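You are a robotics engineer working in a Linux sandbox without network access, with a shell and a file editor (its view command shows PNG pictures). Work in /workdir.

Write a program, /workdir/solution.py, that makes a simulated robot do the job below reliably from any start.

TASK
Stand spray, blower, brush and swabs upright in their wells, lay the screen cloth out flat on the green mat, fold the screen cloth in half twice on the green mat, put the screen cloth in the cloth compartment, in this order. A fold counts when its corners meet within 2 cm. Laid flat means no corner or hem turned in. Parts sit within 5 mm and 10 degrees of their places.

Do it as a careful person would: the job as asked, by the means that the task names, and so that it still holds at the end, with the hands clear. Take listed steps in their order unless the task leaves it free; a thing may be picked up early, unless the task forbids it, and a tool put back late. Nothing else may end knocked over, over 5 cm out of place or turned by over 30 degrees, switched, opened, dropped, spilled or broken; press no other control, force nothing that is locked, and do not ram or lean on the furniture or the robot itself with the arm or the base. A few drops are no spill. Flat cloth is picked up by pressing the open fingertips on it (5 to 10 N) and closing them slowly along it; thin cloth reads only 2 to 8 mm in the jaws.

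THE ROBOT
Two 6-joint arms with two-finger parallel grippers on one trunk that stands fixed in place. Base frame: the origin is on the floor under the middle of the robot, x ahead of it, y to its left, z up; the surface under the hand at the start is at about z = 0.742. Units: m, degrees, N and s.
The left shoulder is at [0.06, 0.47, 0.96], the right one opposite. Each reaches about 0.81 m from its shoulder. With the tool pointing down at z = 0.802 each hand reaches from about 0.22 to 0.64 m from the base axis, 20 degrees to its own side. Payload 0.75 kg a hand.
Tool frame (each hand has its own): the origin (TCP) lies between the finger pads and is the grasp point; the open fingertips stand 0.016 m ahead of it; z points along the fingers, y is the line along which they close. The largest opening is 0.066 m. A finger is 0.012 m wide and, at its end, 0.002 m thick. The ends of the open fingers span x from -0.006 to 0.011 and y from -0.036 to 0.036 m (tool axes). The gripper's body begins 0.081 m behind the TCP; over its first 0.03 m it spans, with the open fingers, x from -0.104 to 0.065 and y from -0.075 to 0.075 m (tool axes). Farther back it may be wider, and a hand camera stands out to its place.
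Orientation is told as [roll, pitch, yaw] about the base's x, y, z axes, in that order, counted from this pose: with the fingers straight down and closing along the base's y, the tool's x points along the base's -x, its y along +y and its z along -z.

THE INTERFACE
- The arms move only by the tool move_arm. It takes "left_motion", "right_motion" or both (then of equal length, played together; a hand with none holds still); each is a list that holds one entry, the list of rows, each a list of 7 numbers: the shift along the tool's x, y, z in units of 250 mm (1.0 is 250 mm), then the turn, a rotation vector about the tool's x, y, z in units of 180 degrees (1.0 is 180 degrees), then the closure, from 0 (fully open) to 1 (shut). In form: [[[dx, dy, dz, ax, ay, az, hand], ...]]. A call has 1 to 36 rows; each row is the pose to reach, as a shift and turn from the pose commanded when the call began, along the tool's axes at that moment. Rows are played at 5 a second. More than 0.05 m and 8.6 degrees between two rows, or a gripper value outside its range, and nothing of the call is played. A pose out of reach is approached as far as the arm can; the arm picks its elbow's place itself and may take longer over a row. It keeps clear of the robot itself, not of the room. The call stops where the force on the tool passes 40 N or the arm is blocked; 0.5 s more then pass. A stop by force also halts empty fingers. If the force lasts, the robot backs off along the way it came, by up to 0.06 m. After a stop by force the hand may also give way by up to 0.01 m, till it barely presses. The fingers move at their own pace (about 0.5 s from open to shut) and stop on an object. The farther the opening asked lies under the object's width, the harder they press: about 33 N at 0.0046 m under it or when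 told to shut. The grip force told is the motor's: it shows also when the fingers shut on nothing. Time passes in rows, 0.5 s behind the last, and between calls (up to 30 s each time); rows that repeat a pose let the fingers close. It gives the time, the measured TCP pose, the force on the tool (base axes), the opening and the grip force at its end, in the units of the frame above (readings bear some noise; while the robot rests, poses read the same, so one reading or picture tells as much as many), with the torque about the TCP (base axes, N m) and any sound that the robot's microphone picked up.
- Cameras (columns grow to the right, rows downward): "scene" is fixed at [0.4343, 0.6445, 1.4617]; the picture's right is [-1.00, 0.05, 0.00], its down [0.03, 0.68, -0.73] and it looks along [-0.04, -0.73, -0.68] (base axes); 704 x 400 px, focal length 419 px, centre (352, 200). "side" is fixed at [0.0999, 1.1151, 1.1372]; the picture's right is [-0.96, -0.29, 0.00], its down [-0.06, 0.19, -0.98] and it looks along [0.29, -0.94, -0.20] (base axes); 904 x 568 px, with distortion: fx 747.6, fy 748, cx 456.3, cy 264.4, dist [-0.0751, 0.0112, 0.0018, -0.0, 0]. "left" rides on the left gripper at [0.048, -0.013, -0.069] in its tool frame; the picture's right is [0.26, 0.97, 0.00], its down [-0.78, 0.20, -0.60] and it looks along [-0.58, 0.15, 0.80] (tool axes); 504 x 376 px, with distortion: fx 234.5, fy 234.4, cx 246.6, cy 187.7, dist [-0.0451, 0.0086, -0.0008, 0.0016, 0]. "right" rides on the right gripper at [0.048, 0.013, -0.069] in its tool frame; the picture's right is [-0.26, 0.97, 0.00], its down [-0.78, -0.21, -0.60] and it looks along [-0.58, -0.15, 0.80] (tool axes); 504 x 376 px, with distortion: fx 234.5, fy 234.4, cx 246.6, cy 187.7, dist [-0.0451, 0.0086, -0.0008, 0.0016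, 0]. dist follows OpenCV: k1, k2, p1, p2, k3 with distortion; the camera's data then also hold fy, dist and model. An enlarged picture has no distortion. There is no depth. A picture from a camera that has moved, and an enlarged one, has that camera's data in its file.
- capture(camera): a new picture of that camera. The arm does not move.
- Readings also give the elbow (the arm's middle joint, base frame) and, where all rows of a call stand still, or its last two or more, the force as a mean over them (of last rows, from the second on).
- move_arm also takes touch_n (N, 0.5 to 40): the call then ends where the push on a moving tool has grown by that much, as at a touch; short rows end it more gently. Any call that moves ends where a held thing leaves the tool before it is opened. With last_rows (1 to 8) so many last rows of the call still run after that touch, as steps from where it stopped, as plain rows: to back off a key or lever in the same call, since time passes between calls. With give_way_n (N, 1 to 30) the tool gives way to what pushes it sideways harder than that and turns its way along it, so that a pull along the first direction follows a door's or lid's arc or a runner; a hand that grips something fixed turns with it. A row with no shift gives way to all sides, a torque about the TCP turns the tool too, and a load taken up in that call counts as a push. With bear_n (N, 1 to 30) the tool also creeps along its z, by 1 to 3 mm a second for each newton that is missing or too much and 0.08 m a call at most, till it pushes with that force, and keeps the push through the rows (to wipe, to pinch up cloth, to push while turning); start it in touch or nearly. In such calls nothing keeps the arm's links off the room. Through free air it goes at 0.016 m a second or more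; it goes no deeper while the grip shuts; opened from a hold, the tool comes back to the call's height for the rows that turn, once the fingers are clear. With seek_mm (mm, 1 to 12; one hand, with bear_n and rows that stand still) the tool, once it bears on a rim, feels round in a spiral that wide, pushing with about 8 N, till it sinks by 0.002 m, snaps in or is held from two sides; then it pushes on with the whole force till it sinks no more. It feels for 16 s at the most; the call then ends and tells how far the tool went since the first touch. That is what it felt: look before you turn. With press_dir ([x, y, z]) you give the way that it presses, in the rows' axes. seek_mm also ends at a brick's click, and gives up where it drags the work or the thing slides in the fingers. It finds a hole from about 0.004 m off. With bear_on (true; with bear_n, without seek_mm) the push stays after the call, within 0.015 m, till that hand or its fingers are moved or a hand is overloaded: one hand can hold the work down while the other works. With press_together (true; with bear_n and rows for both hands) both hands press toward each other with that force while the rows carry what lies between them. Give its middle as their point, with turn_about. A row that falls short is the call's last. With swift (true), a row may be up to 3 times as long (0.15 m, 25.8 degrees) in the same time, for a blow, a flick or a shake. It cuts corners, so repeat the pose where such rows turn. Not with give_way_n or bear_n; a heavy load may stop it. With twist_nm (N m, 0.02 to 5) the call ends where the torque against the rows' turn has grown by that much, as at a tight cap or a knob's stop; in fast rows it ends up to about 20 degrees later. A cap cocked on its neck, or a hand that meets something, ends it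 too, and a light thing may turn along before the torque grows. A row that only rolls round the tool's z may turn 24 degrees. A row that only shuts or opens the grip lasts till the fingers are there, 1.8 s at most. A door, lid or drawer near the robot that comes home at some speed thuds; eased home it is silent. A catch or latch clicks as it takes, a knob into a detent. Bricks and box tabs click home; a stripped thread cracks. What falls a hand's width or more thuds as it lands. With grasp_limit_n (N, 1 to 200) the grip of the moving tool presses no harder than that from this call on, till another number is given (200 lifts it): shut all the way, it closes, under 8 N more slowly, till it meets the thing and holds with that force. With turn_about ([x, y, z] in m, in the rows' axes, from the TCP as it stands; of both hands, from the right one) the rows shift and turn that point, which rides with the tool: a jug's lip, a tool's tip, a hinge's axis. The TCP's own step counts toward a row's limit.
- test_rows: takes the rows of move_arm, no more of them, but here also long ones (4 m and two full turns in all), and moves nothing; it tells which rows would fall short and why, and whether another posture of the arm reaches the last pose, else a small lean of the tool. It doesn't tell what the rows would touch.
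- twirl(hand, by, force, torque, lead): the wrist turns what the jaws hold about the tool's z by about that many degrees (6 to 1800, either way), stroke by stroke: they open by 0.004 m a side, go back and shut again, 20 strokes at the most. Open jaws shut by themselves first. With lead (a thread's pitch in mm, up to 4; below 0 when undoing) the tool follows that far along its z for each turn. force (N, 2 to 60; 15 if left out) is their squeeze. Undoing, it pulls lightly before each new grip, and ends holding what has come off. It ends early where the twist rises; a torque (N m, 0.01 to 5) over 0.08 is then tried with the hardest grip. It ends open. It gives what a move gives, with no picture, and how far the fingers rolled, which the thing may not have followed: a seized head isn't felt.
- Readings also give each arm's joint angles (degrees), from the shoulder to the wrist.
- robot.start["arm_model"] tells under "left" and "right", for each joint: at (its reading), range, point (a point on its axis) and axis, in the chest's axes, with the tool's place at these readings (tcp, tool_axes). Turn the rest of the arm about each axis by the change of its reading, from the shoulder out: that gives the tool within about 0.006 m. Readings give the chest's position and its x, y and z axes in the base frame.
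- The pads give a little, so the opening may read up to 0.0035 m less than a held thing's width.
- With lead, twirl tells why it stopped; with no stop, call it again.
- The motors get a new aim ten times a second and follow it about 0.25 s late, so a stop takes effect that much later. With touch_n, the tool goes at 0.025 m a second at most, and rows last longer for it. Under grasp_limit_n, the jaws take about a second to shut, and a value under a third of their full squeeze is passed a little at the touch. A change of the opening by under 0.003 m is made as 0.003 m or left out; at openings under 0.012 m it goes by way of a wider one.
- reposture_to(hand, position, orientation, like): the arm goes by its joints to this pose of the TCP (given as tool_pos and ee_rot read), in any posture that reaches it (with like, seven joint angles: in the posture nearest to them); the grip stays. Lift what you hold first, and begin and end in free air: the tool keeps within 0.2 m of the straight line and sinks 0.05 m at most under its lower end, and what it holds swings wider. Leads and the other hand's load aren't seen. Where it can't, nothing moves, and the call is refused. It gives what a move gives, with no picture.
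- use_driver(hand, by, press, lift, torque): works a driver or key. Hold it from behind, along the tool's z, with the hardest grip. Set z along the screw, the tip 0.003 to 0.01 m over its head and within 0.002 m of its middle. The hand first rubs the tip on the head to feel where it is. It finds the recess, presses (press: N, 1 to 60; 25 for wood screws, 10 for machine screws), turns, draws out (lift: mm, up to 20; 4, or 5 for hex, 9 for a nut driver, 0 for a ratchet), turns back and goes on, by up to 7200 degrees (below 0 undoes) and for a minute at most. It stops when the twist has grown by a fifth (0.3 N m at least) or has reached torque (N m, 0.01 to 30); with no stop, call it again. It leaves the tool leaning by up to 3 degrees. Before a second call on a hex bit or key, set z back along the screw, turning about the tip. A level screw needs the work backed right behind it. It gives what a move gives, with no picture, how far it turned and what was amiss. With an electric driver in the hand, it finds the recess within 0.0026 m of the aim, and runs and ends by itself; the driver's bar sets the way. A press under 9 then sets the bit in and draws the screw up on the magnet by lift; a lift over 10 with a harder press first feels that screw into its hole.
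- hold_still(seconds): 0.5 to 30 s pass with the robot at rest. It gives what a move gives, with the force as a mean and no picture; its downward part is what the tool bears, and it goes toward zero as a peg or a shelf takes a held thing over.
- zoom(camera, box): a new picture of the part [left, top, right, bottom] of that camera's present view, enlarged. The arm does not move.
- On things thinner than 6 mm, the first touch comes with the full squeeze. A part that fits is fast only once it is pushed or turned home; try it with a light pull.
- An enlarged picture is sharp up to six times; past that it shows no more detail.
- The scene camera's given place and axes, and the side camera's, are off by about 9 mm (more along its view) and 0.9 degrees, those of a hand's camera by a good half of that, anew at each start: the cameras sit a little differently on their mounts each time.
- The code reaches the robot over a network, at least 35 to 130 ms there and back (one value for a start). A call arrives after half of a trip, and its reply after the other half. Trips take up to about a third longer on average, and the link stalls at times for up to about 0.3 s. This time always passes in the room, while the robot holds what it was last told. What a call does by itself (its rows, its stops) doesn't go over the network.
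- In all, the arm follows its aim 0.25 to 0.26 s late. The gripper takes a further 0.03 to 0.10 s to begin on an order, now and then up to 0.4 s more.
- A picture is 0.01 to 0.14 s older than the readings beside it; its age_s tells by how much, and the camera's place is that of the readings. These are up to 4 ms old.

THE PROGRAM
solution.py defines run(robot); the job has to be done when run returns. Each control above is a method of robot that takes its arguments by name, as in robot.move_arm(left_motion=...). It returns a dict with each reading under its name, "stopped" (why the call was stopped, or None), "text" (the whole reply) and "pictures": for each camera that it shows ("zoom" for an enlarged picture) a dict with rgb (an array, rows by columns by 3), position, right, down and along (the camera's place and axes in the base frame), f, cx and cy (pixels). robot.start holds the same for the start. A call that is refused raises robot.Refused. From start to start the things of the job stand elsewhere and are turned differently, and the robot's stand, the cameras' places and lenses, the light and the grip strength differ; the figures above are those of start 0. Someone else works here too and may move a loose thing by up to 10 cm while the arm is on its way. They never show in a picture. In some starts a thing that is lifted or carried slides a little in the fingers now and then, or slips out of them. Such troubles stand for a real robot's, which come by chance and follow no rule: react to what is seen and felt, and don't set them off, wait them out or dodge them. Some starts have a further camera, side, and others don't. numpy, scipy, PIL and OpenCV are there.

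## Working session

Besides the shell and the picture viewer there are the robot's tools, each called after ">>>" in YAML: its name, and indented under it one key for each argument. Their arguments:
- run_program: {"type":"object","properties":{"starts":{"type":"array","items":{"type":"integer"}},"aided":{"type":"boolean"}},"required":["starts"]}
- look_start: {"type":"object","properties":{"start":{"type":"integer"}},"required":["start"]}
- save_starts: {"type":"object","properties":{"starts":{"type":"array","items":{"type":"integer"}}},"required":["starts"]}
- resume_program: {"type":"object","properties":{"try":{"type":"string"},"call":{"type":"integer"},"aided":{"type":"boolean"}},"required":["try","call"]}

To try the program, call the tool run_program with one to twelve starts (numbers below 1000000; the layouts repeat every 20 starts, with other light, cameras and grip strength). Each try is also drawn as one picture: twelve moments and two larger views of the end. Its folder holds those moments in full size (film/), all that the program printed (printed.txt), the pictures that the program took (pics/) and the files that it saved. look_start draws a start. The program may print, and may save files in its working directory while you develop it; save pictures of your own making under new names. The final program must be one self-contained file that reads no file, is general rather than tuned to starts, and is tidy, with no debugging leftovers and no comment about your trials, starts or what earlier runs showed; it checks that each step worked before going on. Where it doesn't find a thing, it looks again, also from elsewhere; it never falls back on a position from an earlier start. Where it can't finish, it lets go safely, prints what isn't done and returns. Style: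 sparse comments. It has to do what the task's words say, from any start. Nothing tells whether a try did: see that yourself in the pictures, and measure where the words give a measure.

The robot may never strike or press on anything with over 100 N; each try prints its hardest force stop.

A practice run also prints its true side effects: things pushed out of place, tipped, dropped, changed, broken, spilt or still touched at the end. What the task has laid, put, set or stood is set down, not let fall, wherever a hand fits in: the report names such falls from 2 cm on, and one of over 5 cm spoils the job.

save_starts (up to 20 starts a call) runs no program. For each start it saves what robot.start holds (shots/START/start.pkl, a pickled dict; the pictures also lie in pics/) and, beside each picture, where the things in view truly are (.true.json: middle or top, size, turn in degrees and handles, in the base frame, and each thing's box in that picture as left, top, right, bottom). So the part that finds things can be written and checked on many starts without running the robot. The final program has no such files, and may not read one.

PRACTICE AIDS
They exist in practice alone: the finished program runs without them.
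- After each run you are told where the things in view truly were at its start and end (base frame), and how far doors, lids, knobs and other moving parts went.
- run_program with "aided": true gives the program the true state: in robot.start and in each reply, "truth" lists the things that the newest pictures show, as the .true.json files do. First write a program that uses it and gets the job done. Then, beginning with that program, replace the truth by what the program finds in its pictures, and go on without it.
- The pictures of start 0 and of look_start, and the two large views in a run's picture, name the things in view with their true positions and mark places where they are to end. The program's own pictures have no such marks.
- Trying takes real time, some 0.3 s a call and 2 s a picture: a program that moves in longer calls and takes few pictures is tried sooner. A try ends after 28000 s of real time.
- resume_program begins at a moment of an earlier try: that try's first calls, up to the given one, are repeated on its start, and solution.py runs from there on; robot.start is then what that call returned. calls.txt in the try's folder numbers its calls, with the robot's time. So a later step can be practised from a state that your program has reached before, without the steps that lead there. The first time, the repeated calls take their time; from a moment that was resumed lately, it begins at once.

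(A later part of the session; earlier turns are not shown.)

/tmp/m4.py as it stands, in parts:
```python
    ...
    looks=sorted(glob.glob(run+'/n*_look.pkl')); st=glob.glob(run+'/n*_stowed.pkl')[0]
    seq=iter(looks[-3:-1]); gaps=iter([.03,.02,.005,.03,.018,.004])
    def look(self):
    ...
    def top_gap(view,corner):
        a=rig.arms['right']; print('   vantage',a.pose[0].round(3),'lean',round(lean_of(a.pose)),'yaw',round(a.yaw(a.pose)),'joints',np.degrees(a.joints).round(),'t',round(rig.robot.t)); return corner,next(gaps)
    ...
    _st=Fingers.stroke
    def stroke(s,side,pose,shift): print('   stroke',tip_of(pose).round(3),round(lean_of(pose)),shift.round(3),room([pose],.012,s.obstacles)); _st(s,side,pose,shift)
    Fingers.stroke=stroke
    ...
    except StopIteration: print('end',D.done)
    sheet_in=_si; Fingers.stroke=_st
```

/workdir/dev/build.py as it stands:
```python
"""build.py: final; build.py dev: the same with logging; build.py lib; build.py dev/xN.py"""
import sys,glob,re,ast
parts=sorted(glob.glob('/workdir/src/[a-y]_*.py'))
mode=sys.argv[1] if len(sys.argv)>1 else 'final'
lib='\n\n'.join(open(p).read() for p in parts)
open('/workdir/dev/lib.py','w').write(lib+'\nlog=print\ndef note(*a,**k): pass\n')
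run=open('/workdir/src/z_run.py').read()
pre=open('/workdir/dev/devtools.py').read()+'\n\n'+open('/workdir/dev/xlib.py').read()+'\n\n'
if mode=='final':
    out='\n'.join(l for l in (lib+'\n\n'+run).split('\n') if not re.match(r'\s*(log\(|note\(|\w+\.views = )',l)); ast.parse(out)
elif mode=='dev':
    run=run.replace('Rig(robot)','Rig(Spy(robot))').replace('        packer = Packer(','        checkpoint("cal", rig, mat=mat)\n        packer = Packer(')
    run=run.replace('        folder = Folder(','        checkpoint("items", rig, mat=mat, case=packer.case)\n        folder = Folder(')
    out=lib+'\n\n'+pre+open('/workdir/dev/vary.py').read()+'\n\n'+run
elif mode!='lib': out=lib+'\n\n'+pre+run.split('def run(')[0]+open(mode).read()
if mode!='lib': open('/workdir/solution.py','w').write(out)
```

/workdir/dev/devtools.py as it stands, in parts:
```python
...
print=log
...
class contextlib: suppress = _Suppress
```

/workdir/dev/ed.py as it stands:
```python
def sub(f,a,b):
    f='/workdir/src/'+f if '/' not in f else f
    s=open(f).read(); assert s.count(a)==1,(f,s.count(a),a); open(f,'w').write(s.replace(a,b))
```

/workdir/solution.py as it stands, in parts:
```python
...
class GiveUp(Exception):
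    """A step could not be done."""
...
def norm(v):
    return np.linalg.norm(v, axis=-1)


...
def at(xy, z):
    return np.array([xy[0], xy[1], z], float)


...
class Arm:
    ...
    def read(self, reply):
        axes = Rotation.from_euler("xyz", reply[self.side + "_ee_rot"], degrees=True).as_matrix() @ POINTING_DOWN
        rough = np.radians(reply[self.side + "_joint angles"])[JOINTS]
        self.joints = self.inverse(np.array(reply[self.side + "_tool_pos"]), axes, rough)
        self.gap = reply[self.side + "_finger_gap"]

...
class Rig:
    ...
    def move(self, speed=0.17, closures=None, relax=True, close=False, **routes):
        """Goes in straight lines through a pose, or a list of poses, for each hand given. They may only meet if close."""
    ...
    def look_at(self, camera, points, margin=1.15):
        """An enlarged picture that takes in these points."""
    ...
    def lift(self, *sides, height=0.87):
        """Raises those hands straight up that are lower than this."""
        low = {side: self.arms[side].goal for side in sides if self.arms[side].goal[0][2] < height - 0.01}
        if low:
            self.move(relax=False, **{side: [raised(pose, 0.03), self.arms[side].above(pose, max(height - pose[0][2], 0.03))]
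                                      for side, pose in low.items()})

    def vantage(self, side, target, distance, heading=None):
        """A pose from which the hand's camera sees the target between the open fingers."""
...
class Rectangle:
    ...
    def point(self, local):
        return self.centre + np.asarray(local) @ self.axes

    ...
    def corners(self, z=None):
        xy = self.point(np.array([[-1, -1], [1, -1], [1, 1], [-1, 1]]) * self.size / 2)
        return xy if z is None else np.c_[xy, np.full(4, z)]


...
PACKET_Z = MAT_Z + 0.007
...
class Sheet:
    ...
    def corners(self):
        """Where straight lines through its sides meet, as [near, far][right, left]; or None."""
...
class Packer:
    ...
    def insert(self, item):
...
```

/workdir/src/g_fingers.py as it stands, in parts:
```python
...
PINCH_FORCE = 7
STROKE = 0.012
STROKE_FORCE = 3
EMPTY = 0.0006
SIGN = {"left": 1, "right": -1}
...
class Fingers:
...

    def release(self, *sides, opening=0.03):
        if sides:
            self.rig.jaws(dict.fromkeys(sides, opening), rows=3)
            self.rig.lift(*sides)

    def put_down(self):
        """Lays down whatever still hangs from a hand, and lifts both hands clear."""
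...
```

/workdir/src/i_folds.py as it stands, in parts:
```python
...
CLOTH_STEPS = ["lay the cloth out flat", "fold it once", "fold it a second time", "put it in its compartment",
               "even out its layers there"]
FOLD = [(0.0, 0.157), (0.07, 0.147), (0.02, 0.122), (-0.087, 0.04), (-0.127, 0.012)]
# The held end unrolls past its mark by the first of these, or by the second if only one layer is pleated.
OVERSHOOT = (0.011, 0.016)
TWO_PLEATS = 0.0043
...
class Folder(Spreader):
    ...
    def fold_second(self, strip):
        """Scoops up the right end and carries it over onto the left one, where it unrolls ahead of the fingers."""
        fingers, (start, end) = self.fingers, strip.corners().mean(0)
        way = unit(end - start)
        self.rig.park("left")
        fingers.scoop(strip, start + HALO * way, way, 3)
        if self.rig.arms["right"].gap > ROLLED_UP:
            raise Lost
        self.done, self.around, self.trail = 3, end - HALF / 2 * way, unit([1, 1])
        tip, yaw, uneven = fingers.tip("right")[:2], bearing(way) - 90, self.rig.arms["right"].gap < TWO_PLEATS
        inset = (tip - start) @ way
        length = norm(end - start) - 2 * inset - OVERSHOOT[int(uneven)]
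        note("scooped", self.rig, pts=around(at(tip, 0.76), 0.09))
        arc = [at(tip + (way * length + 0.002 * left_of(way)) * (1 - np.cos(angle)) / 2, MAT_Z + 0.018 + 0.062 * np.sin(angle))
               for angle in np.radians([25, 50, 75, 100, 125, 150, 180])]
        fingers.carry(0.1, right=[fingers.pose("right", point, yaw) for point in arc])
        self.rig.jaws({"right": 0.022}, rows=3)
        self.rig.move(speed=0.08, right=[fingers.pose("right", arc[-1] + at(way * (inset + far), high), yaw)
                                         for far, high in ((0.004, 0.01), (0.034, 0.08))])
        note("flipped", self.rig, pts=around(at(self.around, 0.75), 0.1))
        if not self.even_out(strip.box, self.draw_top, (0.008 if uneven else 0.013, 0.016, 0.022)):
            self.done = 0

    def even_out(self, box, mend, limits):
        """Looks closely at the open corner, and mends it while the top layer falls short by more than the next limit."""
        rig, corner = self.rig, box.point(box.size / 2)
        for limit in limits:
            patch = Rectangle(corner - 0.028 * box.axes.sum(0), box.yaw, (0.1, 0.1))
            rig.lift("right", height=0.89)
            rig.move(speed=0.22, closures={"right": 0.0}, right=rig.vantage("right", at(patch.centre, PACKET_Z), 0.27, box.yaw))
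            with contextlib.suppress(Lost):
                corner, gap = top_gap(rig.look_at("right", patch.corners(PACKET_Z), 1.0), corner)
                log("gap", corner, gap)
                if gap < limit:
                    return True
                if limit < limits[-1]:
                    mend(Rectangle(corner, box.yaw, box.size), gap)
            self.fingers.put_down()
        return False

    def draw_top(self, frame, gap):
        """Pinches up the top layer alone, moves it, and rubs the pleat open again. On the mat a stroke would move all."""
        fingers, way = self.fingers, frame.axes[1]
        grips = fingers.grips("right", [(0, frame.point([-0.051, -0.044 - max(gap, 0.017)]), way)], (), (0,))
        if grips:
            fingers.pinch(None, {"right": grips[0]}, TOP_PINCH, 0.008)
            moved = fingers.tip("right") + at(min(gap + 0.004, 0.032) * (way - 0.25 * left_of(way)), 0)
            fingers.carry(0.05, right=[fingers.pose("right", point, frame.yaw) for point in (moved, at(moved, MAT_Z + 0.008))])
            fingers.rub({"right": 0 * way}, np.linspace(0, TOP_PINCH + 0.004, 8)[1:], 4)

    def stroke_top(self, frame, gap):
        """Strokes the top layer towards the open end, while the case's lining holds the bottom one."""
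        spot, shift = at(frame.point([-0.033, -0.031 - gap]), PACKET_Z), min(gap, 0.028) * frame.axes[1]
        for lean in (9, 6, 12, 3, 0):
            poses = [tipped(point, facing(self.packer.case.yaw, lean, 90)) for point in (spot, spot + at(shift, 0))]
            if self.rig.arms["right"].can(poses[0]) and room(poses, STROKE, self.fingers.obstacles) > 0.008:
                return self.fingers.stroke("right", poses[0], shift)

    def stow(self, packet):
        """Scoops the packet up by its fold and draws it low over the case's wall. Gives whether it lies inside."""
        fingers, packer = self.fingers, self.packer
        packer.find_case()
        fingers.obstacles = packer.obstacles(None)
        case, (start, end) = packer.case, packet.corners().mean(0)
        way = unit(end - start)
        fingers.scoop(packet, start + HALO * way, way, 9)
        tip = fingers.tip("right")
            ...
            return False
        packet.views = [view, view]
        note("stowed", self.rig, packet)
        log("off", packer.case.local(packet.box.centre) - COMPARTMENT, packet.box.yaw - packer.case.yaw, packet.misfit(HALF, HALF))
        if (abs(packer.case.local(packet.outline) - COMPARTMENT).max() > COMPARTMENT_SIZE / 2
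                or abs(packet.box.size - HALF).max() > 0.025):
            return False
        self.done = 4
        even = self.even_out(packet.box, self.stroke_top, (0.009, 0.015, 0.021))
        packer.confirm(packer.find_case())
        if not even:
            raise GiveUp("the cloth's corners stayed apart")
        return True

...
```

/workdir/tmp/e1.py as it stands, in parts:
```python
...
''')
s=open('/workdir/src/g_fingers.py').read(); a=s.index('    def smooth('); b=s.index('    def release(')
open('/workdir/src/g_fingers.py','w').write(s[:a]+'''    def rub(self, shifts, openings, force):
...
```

View /tmp/z.png

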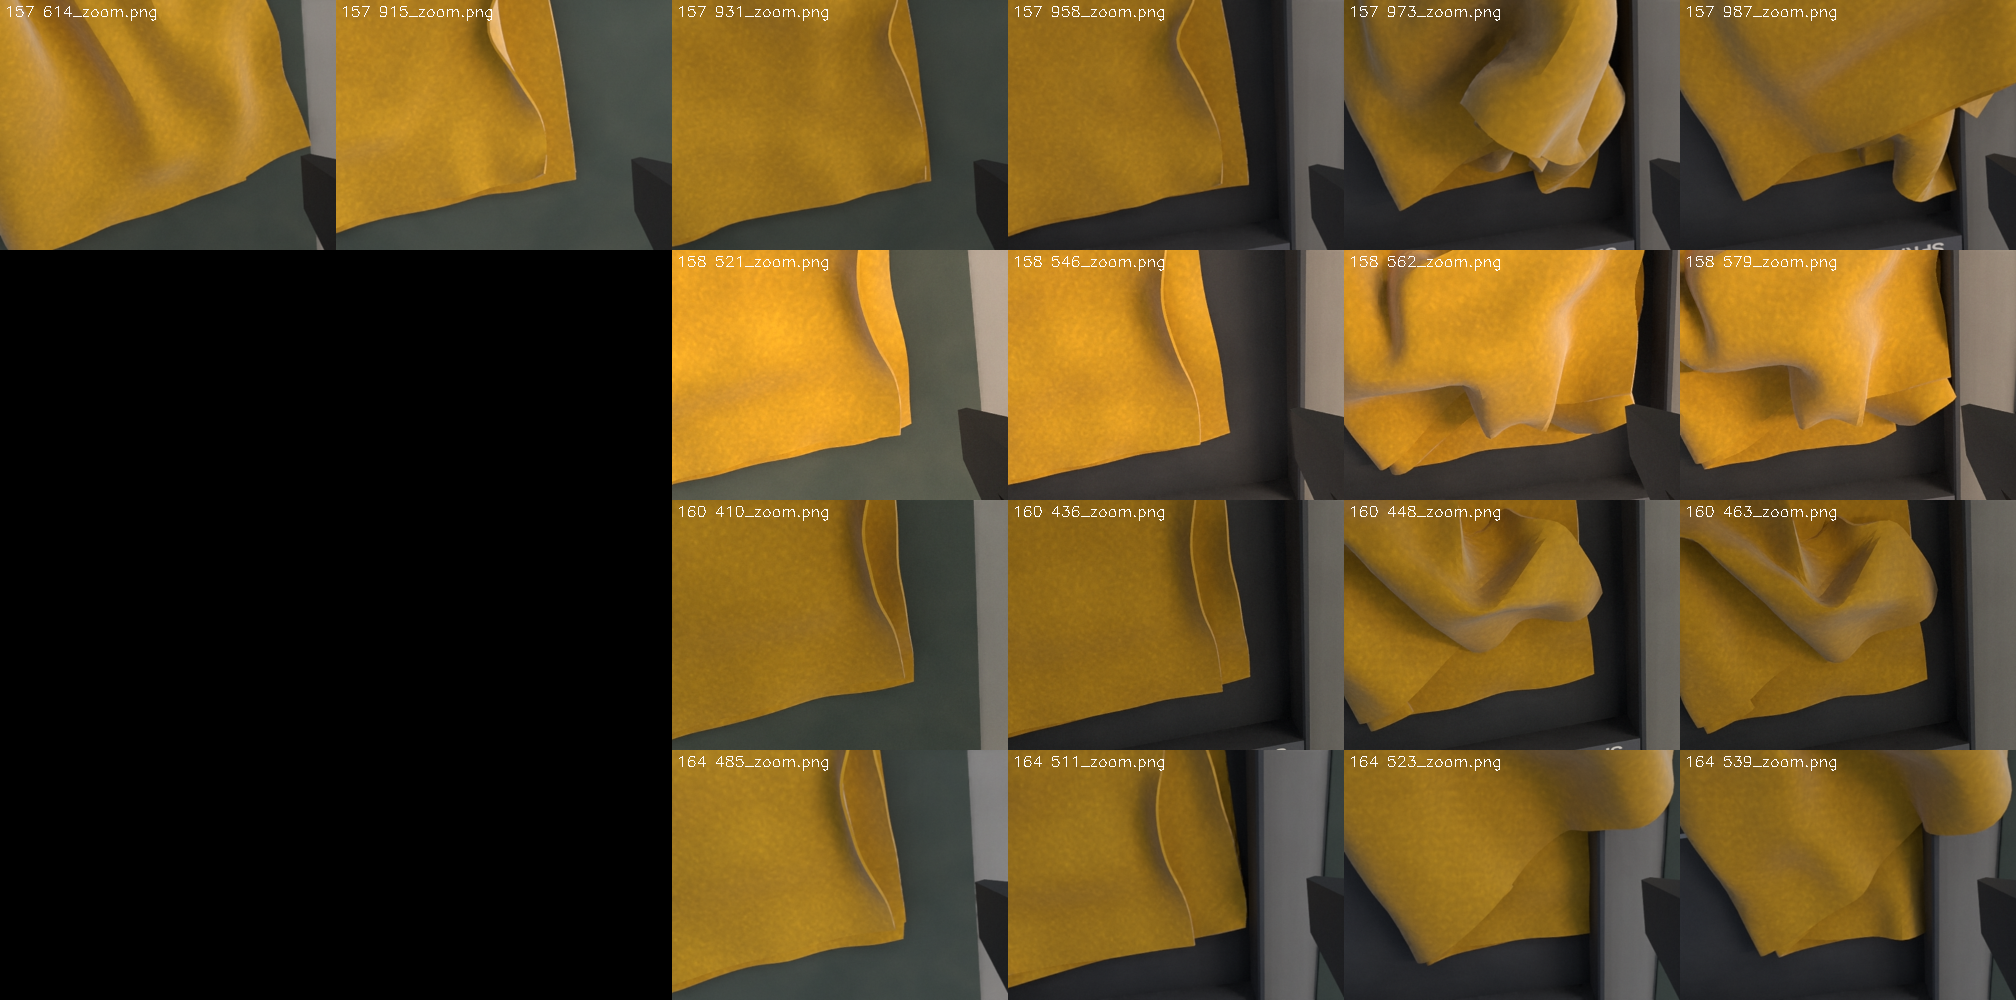

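```bash
cd /workdir && python3 - <<'E'
import sys; sys.path.insert(0,'dev')
from ed import sub
f='src/i_folds.py'
s=open(f).read()
a=s.index('        if not self.even_out(strip.box'); b=s.index('    def draw_top(')
s=s[:a]+'''        if not self.even_out(strip.box, (0.008 if uneven else 0.013, 0.016, 0.022)):
            self.done = 0

    def inspect(self, corner, box):
        """The packet's open corner and the top layer's shortfall there, from close by."""
        rig, patch = self.rig, Rectangle(corner - 0.028 * box.axes.sum(0), box.yaw, (0.1, 0.1))
        rig.lift("right", height=0.89)
        rig.move(speed=0.22, closures={"right": 0.0}, right=rig.vantage("right", at(patch.centre, PACKET_Z), 0.27, box.yaw))
        return top_gap(rig.look_at("right", patch.corners(PACKET_Z), 1.0), corner)

    def even_out(self, box, limits):
        """Draws the top layer forward while it falls short by more than the next limit. Gives whether it ends within one."""
        corner = box.point(box.size / 2)
        for limit in limits:
            with contextlib.suppress(Lost):
                corner, gap = self.inspect(corner, box)
                if gap < limit:
                    return True
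                if limit < limits[-1]:
                    self.draw_top(Rectangle(corner, box.yaw, box.size), gap)
            self.fingers.put_down()
        return False

'''+s[b:]
a=s.index('    def stroke_top('); b=s.index('    def stow(')
s=s[:a]+s[b:]
a=s.index('        even = self.even_out(packet.box'); b=s.index('        return True\n',a)
s=s[:a]+'''        with contextlib.suppress(Lost):
            if self.inspect(packet.box.point(packet.box.size / 2), packet.box)[1] > 0.02:
                raise GiveUp("the cloth's top layer lies short in the case")
'''+s[b:]
open(f,'w').write(s)
sub(f,'"even out its layers there"','"keep its corners within 2 cm"')
sub(f,' On the mat a stroke would move all.','')
sub(f,'OVERSHOOT = (0.011, 0.016)','OVERSHOOT = (0.008, 0.016)')
f='src/g_fingers.py'
s=open(f).read()
a=s.index('    def stroke('); b=s.index('    def release(')
open(f,'w').write((s[:a]+s[b:]).replace('STROKE = 0.012\nSTROKE_FORCE = 3\n',''))
E
python3 dev/build.py && python3 dev/lint.py; grep -n -i "stroke\|log(\|note(\|truth\|open(" solution.py
sed -e '/_st=Fingers.stroke/d;/def stroke(s/d;/Fingers.stroke=stroke/d;s/; Fingers.stroke=_st//' -e 's/\[.03,.02,.005,.03,.018,.004\]/[.03,.02,.005,.012]/' /tmp/m4.py > /tmp/m5.py; timeout 90 python3 /tmp/m5.py 2>&1 | grep -E "DONE|Error|Traceback|OUT|NEAR|^end"; diff bak/final_0425.py solution.py
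python3 - <<'E'
import numpy as np
C={156:[[454,-385,745],[448,-384,761],[454,-385,754],[454,-386,752]],157:[[428,-347,761],[462,-357,763],[449,-373,746],[400,-335,749]],158:[[449,-383,745],[456,-380,746],[451,-378,750],[421,-357,772]],159:[[448,-398,766],[450,-399,764],[448,-393,748],[444,-393,745]],160:[[450,-375,746],[448,-378,745],[412,-363,745],[453,-371,752]],161:[[450,-443,756],[448,-438,750],[447,-439,748],[442,-442,746]],162:[[457,-378,756],[448,-380,745],[453,-378,748],[456,-376,751]],163:[[451,-386,764],[456,-380,745],[456,-377,747],[455,-380,748]],164:[[358,-321,741],[445,-357,745],[448,-357,747],[450,-357,753]],165:[[449,-382,745],[444,-384,745],[457,-387,764],[458,-386,757]],166:[[447,-374,745],[454,-377,756],[452,-370,748],[449,-374,747]],167:[[465,-391,753],[439,-397,747],[456,-383,745],[462,-384,751]]}
for s,c in C.items():
    c=np.array(c); d=c[:,None]-c; print(s,np.linalg.norm(d,axis=-1).max().round(1),np.linalg.norm(d[...,:2],axis=-1).max().round(1))
E
python3 -c "import runpy; print(runpy.run_path('solution.py')['run'])"
```

```text
unused top ['run']
unused methods []
unused attrs set()
unused local spots {'toward'}
dups []
long [1035] 2297
['        print("The kit is packed.")', '        print(f"Stopped: {str(trouble) or type(trouble).__name__}. Not done: {\', \'.join(undone)}.")']
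179:            self.cache[blur] = cv2.split(np.log(cv2.GaussianBlur(self.rgb.astype(np.float32), (0, 0), blur) + 3))
DONE 4 99.40000000000002
DONE 4 99.40000000000002
DONE 4 99.60000000000002
DONE 4 99.40000000000002
1695,1696d1694
< STROKE = 0.012
< STROKE_FORCE = 3
1818,1828d1815
<     def stroke(self, side, pose, shift):
<         """Sets the fingertips down lightly and slides them by the shift."""
<         self.approach(None, {side: pose}, STROKE, 0.005)
<         self.rig.press(side, STROKE_FORCE, rows=5, bear_on=True)
<         goal = self.tip(side)[:2] + shift
<         for _ in range(3):
<             rest = goal - self.tip(side)[:2]
<             if norm(rest) < 0.002 or self.rub({side: rest}, [STROKE] * (3 + int(norm(rest) / 0.005)), STROKE_FORCE):
<                 break
<         self.rig.move(speed=0.06, relax=False, **{side: raised(self.arms[side].goal, 0.015)})
< 
2136c2123
<                "even out its layers there"]
---
>                "keep its corners within 2 cm"]
2139c2126
< OVERSHOOT = (0.011, 0.016)
---
> OVERSHOOT = (0.008, 0.016)
2193c2180
<         if not self.even_out(strip.box, self.draw_top, (0.008 if uneven else 0.013, 0.016, 0.022)):
---
>         if not self.even_out(strip.box, (0.008 if uneven else 0.013, 0.016, 0.022)):
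2196,2198c2183,2192
<     def even_out(self, box, mend, limits):
<         """Looks closely at the open corner, and mends it while the top layer falls short by more than the next limit."""
<         rig, corner = self.rig, box.point(box.size / 2)
---
>     def inspect(self, corner, box):
>         """The packet's open corner and the top layer's shortfall there, from close by."""
>         rig, patch = self.rig, Rectangle(corner - 0.028 * box.axes.sum(0), box.yaw, (0.1, 0.1))
>         rig.lift("right", height=0.89)
>         rig.move(speed=0.22, closures={"right": 0.0}, right=rig.vantage("right", at(patch.centre, PACKET_Z), 0.27, box.yaw))
>         return top_gap(rig.look_at("right", patch.corners(PACKET_Z), 1.0), corner)
> 
>     def even_out(self, box, limits):
>         """Draws the top layer forward while it falls short by more than the next limit. Gives whether it ends within one."""
>         corner = box.point(box.size / 2)
2200,2202d2193
<             patch = Rectangle(corner - 0.028 * box.axes.sum(0), box.yaw, (0.1, 0.1))
<             rig.lift("right", height=0.89)
<             rig.move(speed=0.22, closures={"right": 0.0}, right=rig.vantage("right", at(patch.centre, PACKET_Z), 0.27, box.yaw))
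2204c2195
<                 corner, gap = top_gap(rig.look_at("right", patch.corners(PACKET_Z), 1.0), corner)
---
>                 corner, gap = self.inspect(corner, box)
2208c2199
<                     mend(Rectangle(corner, box.yaw, box.size), gap)
---
>                     self.draw_top(Rectangle(corner, box.yaw, box.size), gap)
2213c2204
<         """Pinches up the top layer alone, moves it, and rubs the pleat open again. On the mat a stroke would move all."""
---
>         """Pinches up the top layer alone, moves it, and rubs the pleat open again."""
2222,2229d2212
<     def stroke_top(self, frame, gap):
<         """Strokes the top layer towards the open end, while the case's lining holds the bottom one."""
<         spot, shift = at(frame.point([-0.033, -0.031 - gap]), PACKET_Z), min(gap, 0.028) * frame.axes[1]
<         for lean in (9, 6, 12, 3, 0):
<             poses = [tipped(point, facing(self.packer.case.yaw, lean, 90)) for point in (spot, spot + at(shift, 0))]
<             if self.rig.arms["right"].can(poses[0]) and room(poses, STROKE, self.fingers.obstacles) > 0.008:
<                 return self.fingers.stroke("right", poses[0], shift)
< 
2256,2259c2239,2241
<         even = self.even_out(packet.box, self.stroke_top, (0.009, 0.015, 0.021))
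<         packer.confirm(packer.find_case())
<         if not even:
<             raise GiveUp("the cloth's corners stayed apart")
---
>         with contextlib.suppress(Lost):
>             if self.inspect(packet.box.point(packet.box.size / 2), packet.box)[1] > 0.02:
>                 raise GiveUp("the cloth's top layer lies short in the case")
156 17.1 6.3
157 67.3 65.8
158 49.3 41.9
159 22.0 8.5
160 42.4 41.8
161 12.8 8.1
162 14.4 9.2
163 20.5 10.3
164 99.5 98.8
165 23.2 14.1
166 13.4 7.6
167 27.3 26.7
<function run at 0x7fd0cb7f27a0>
```

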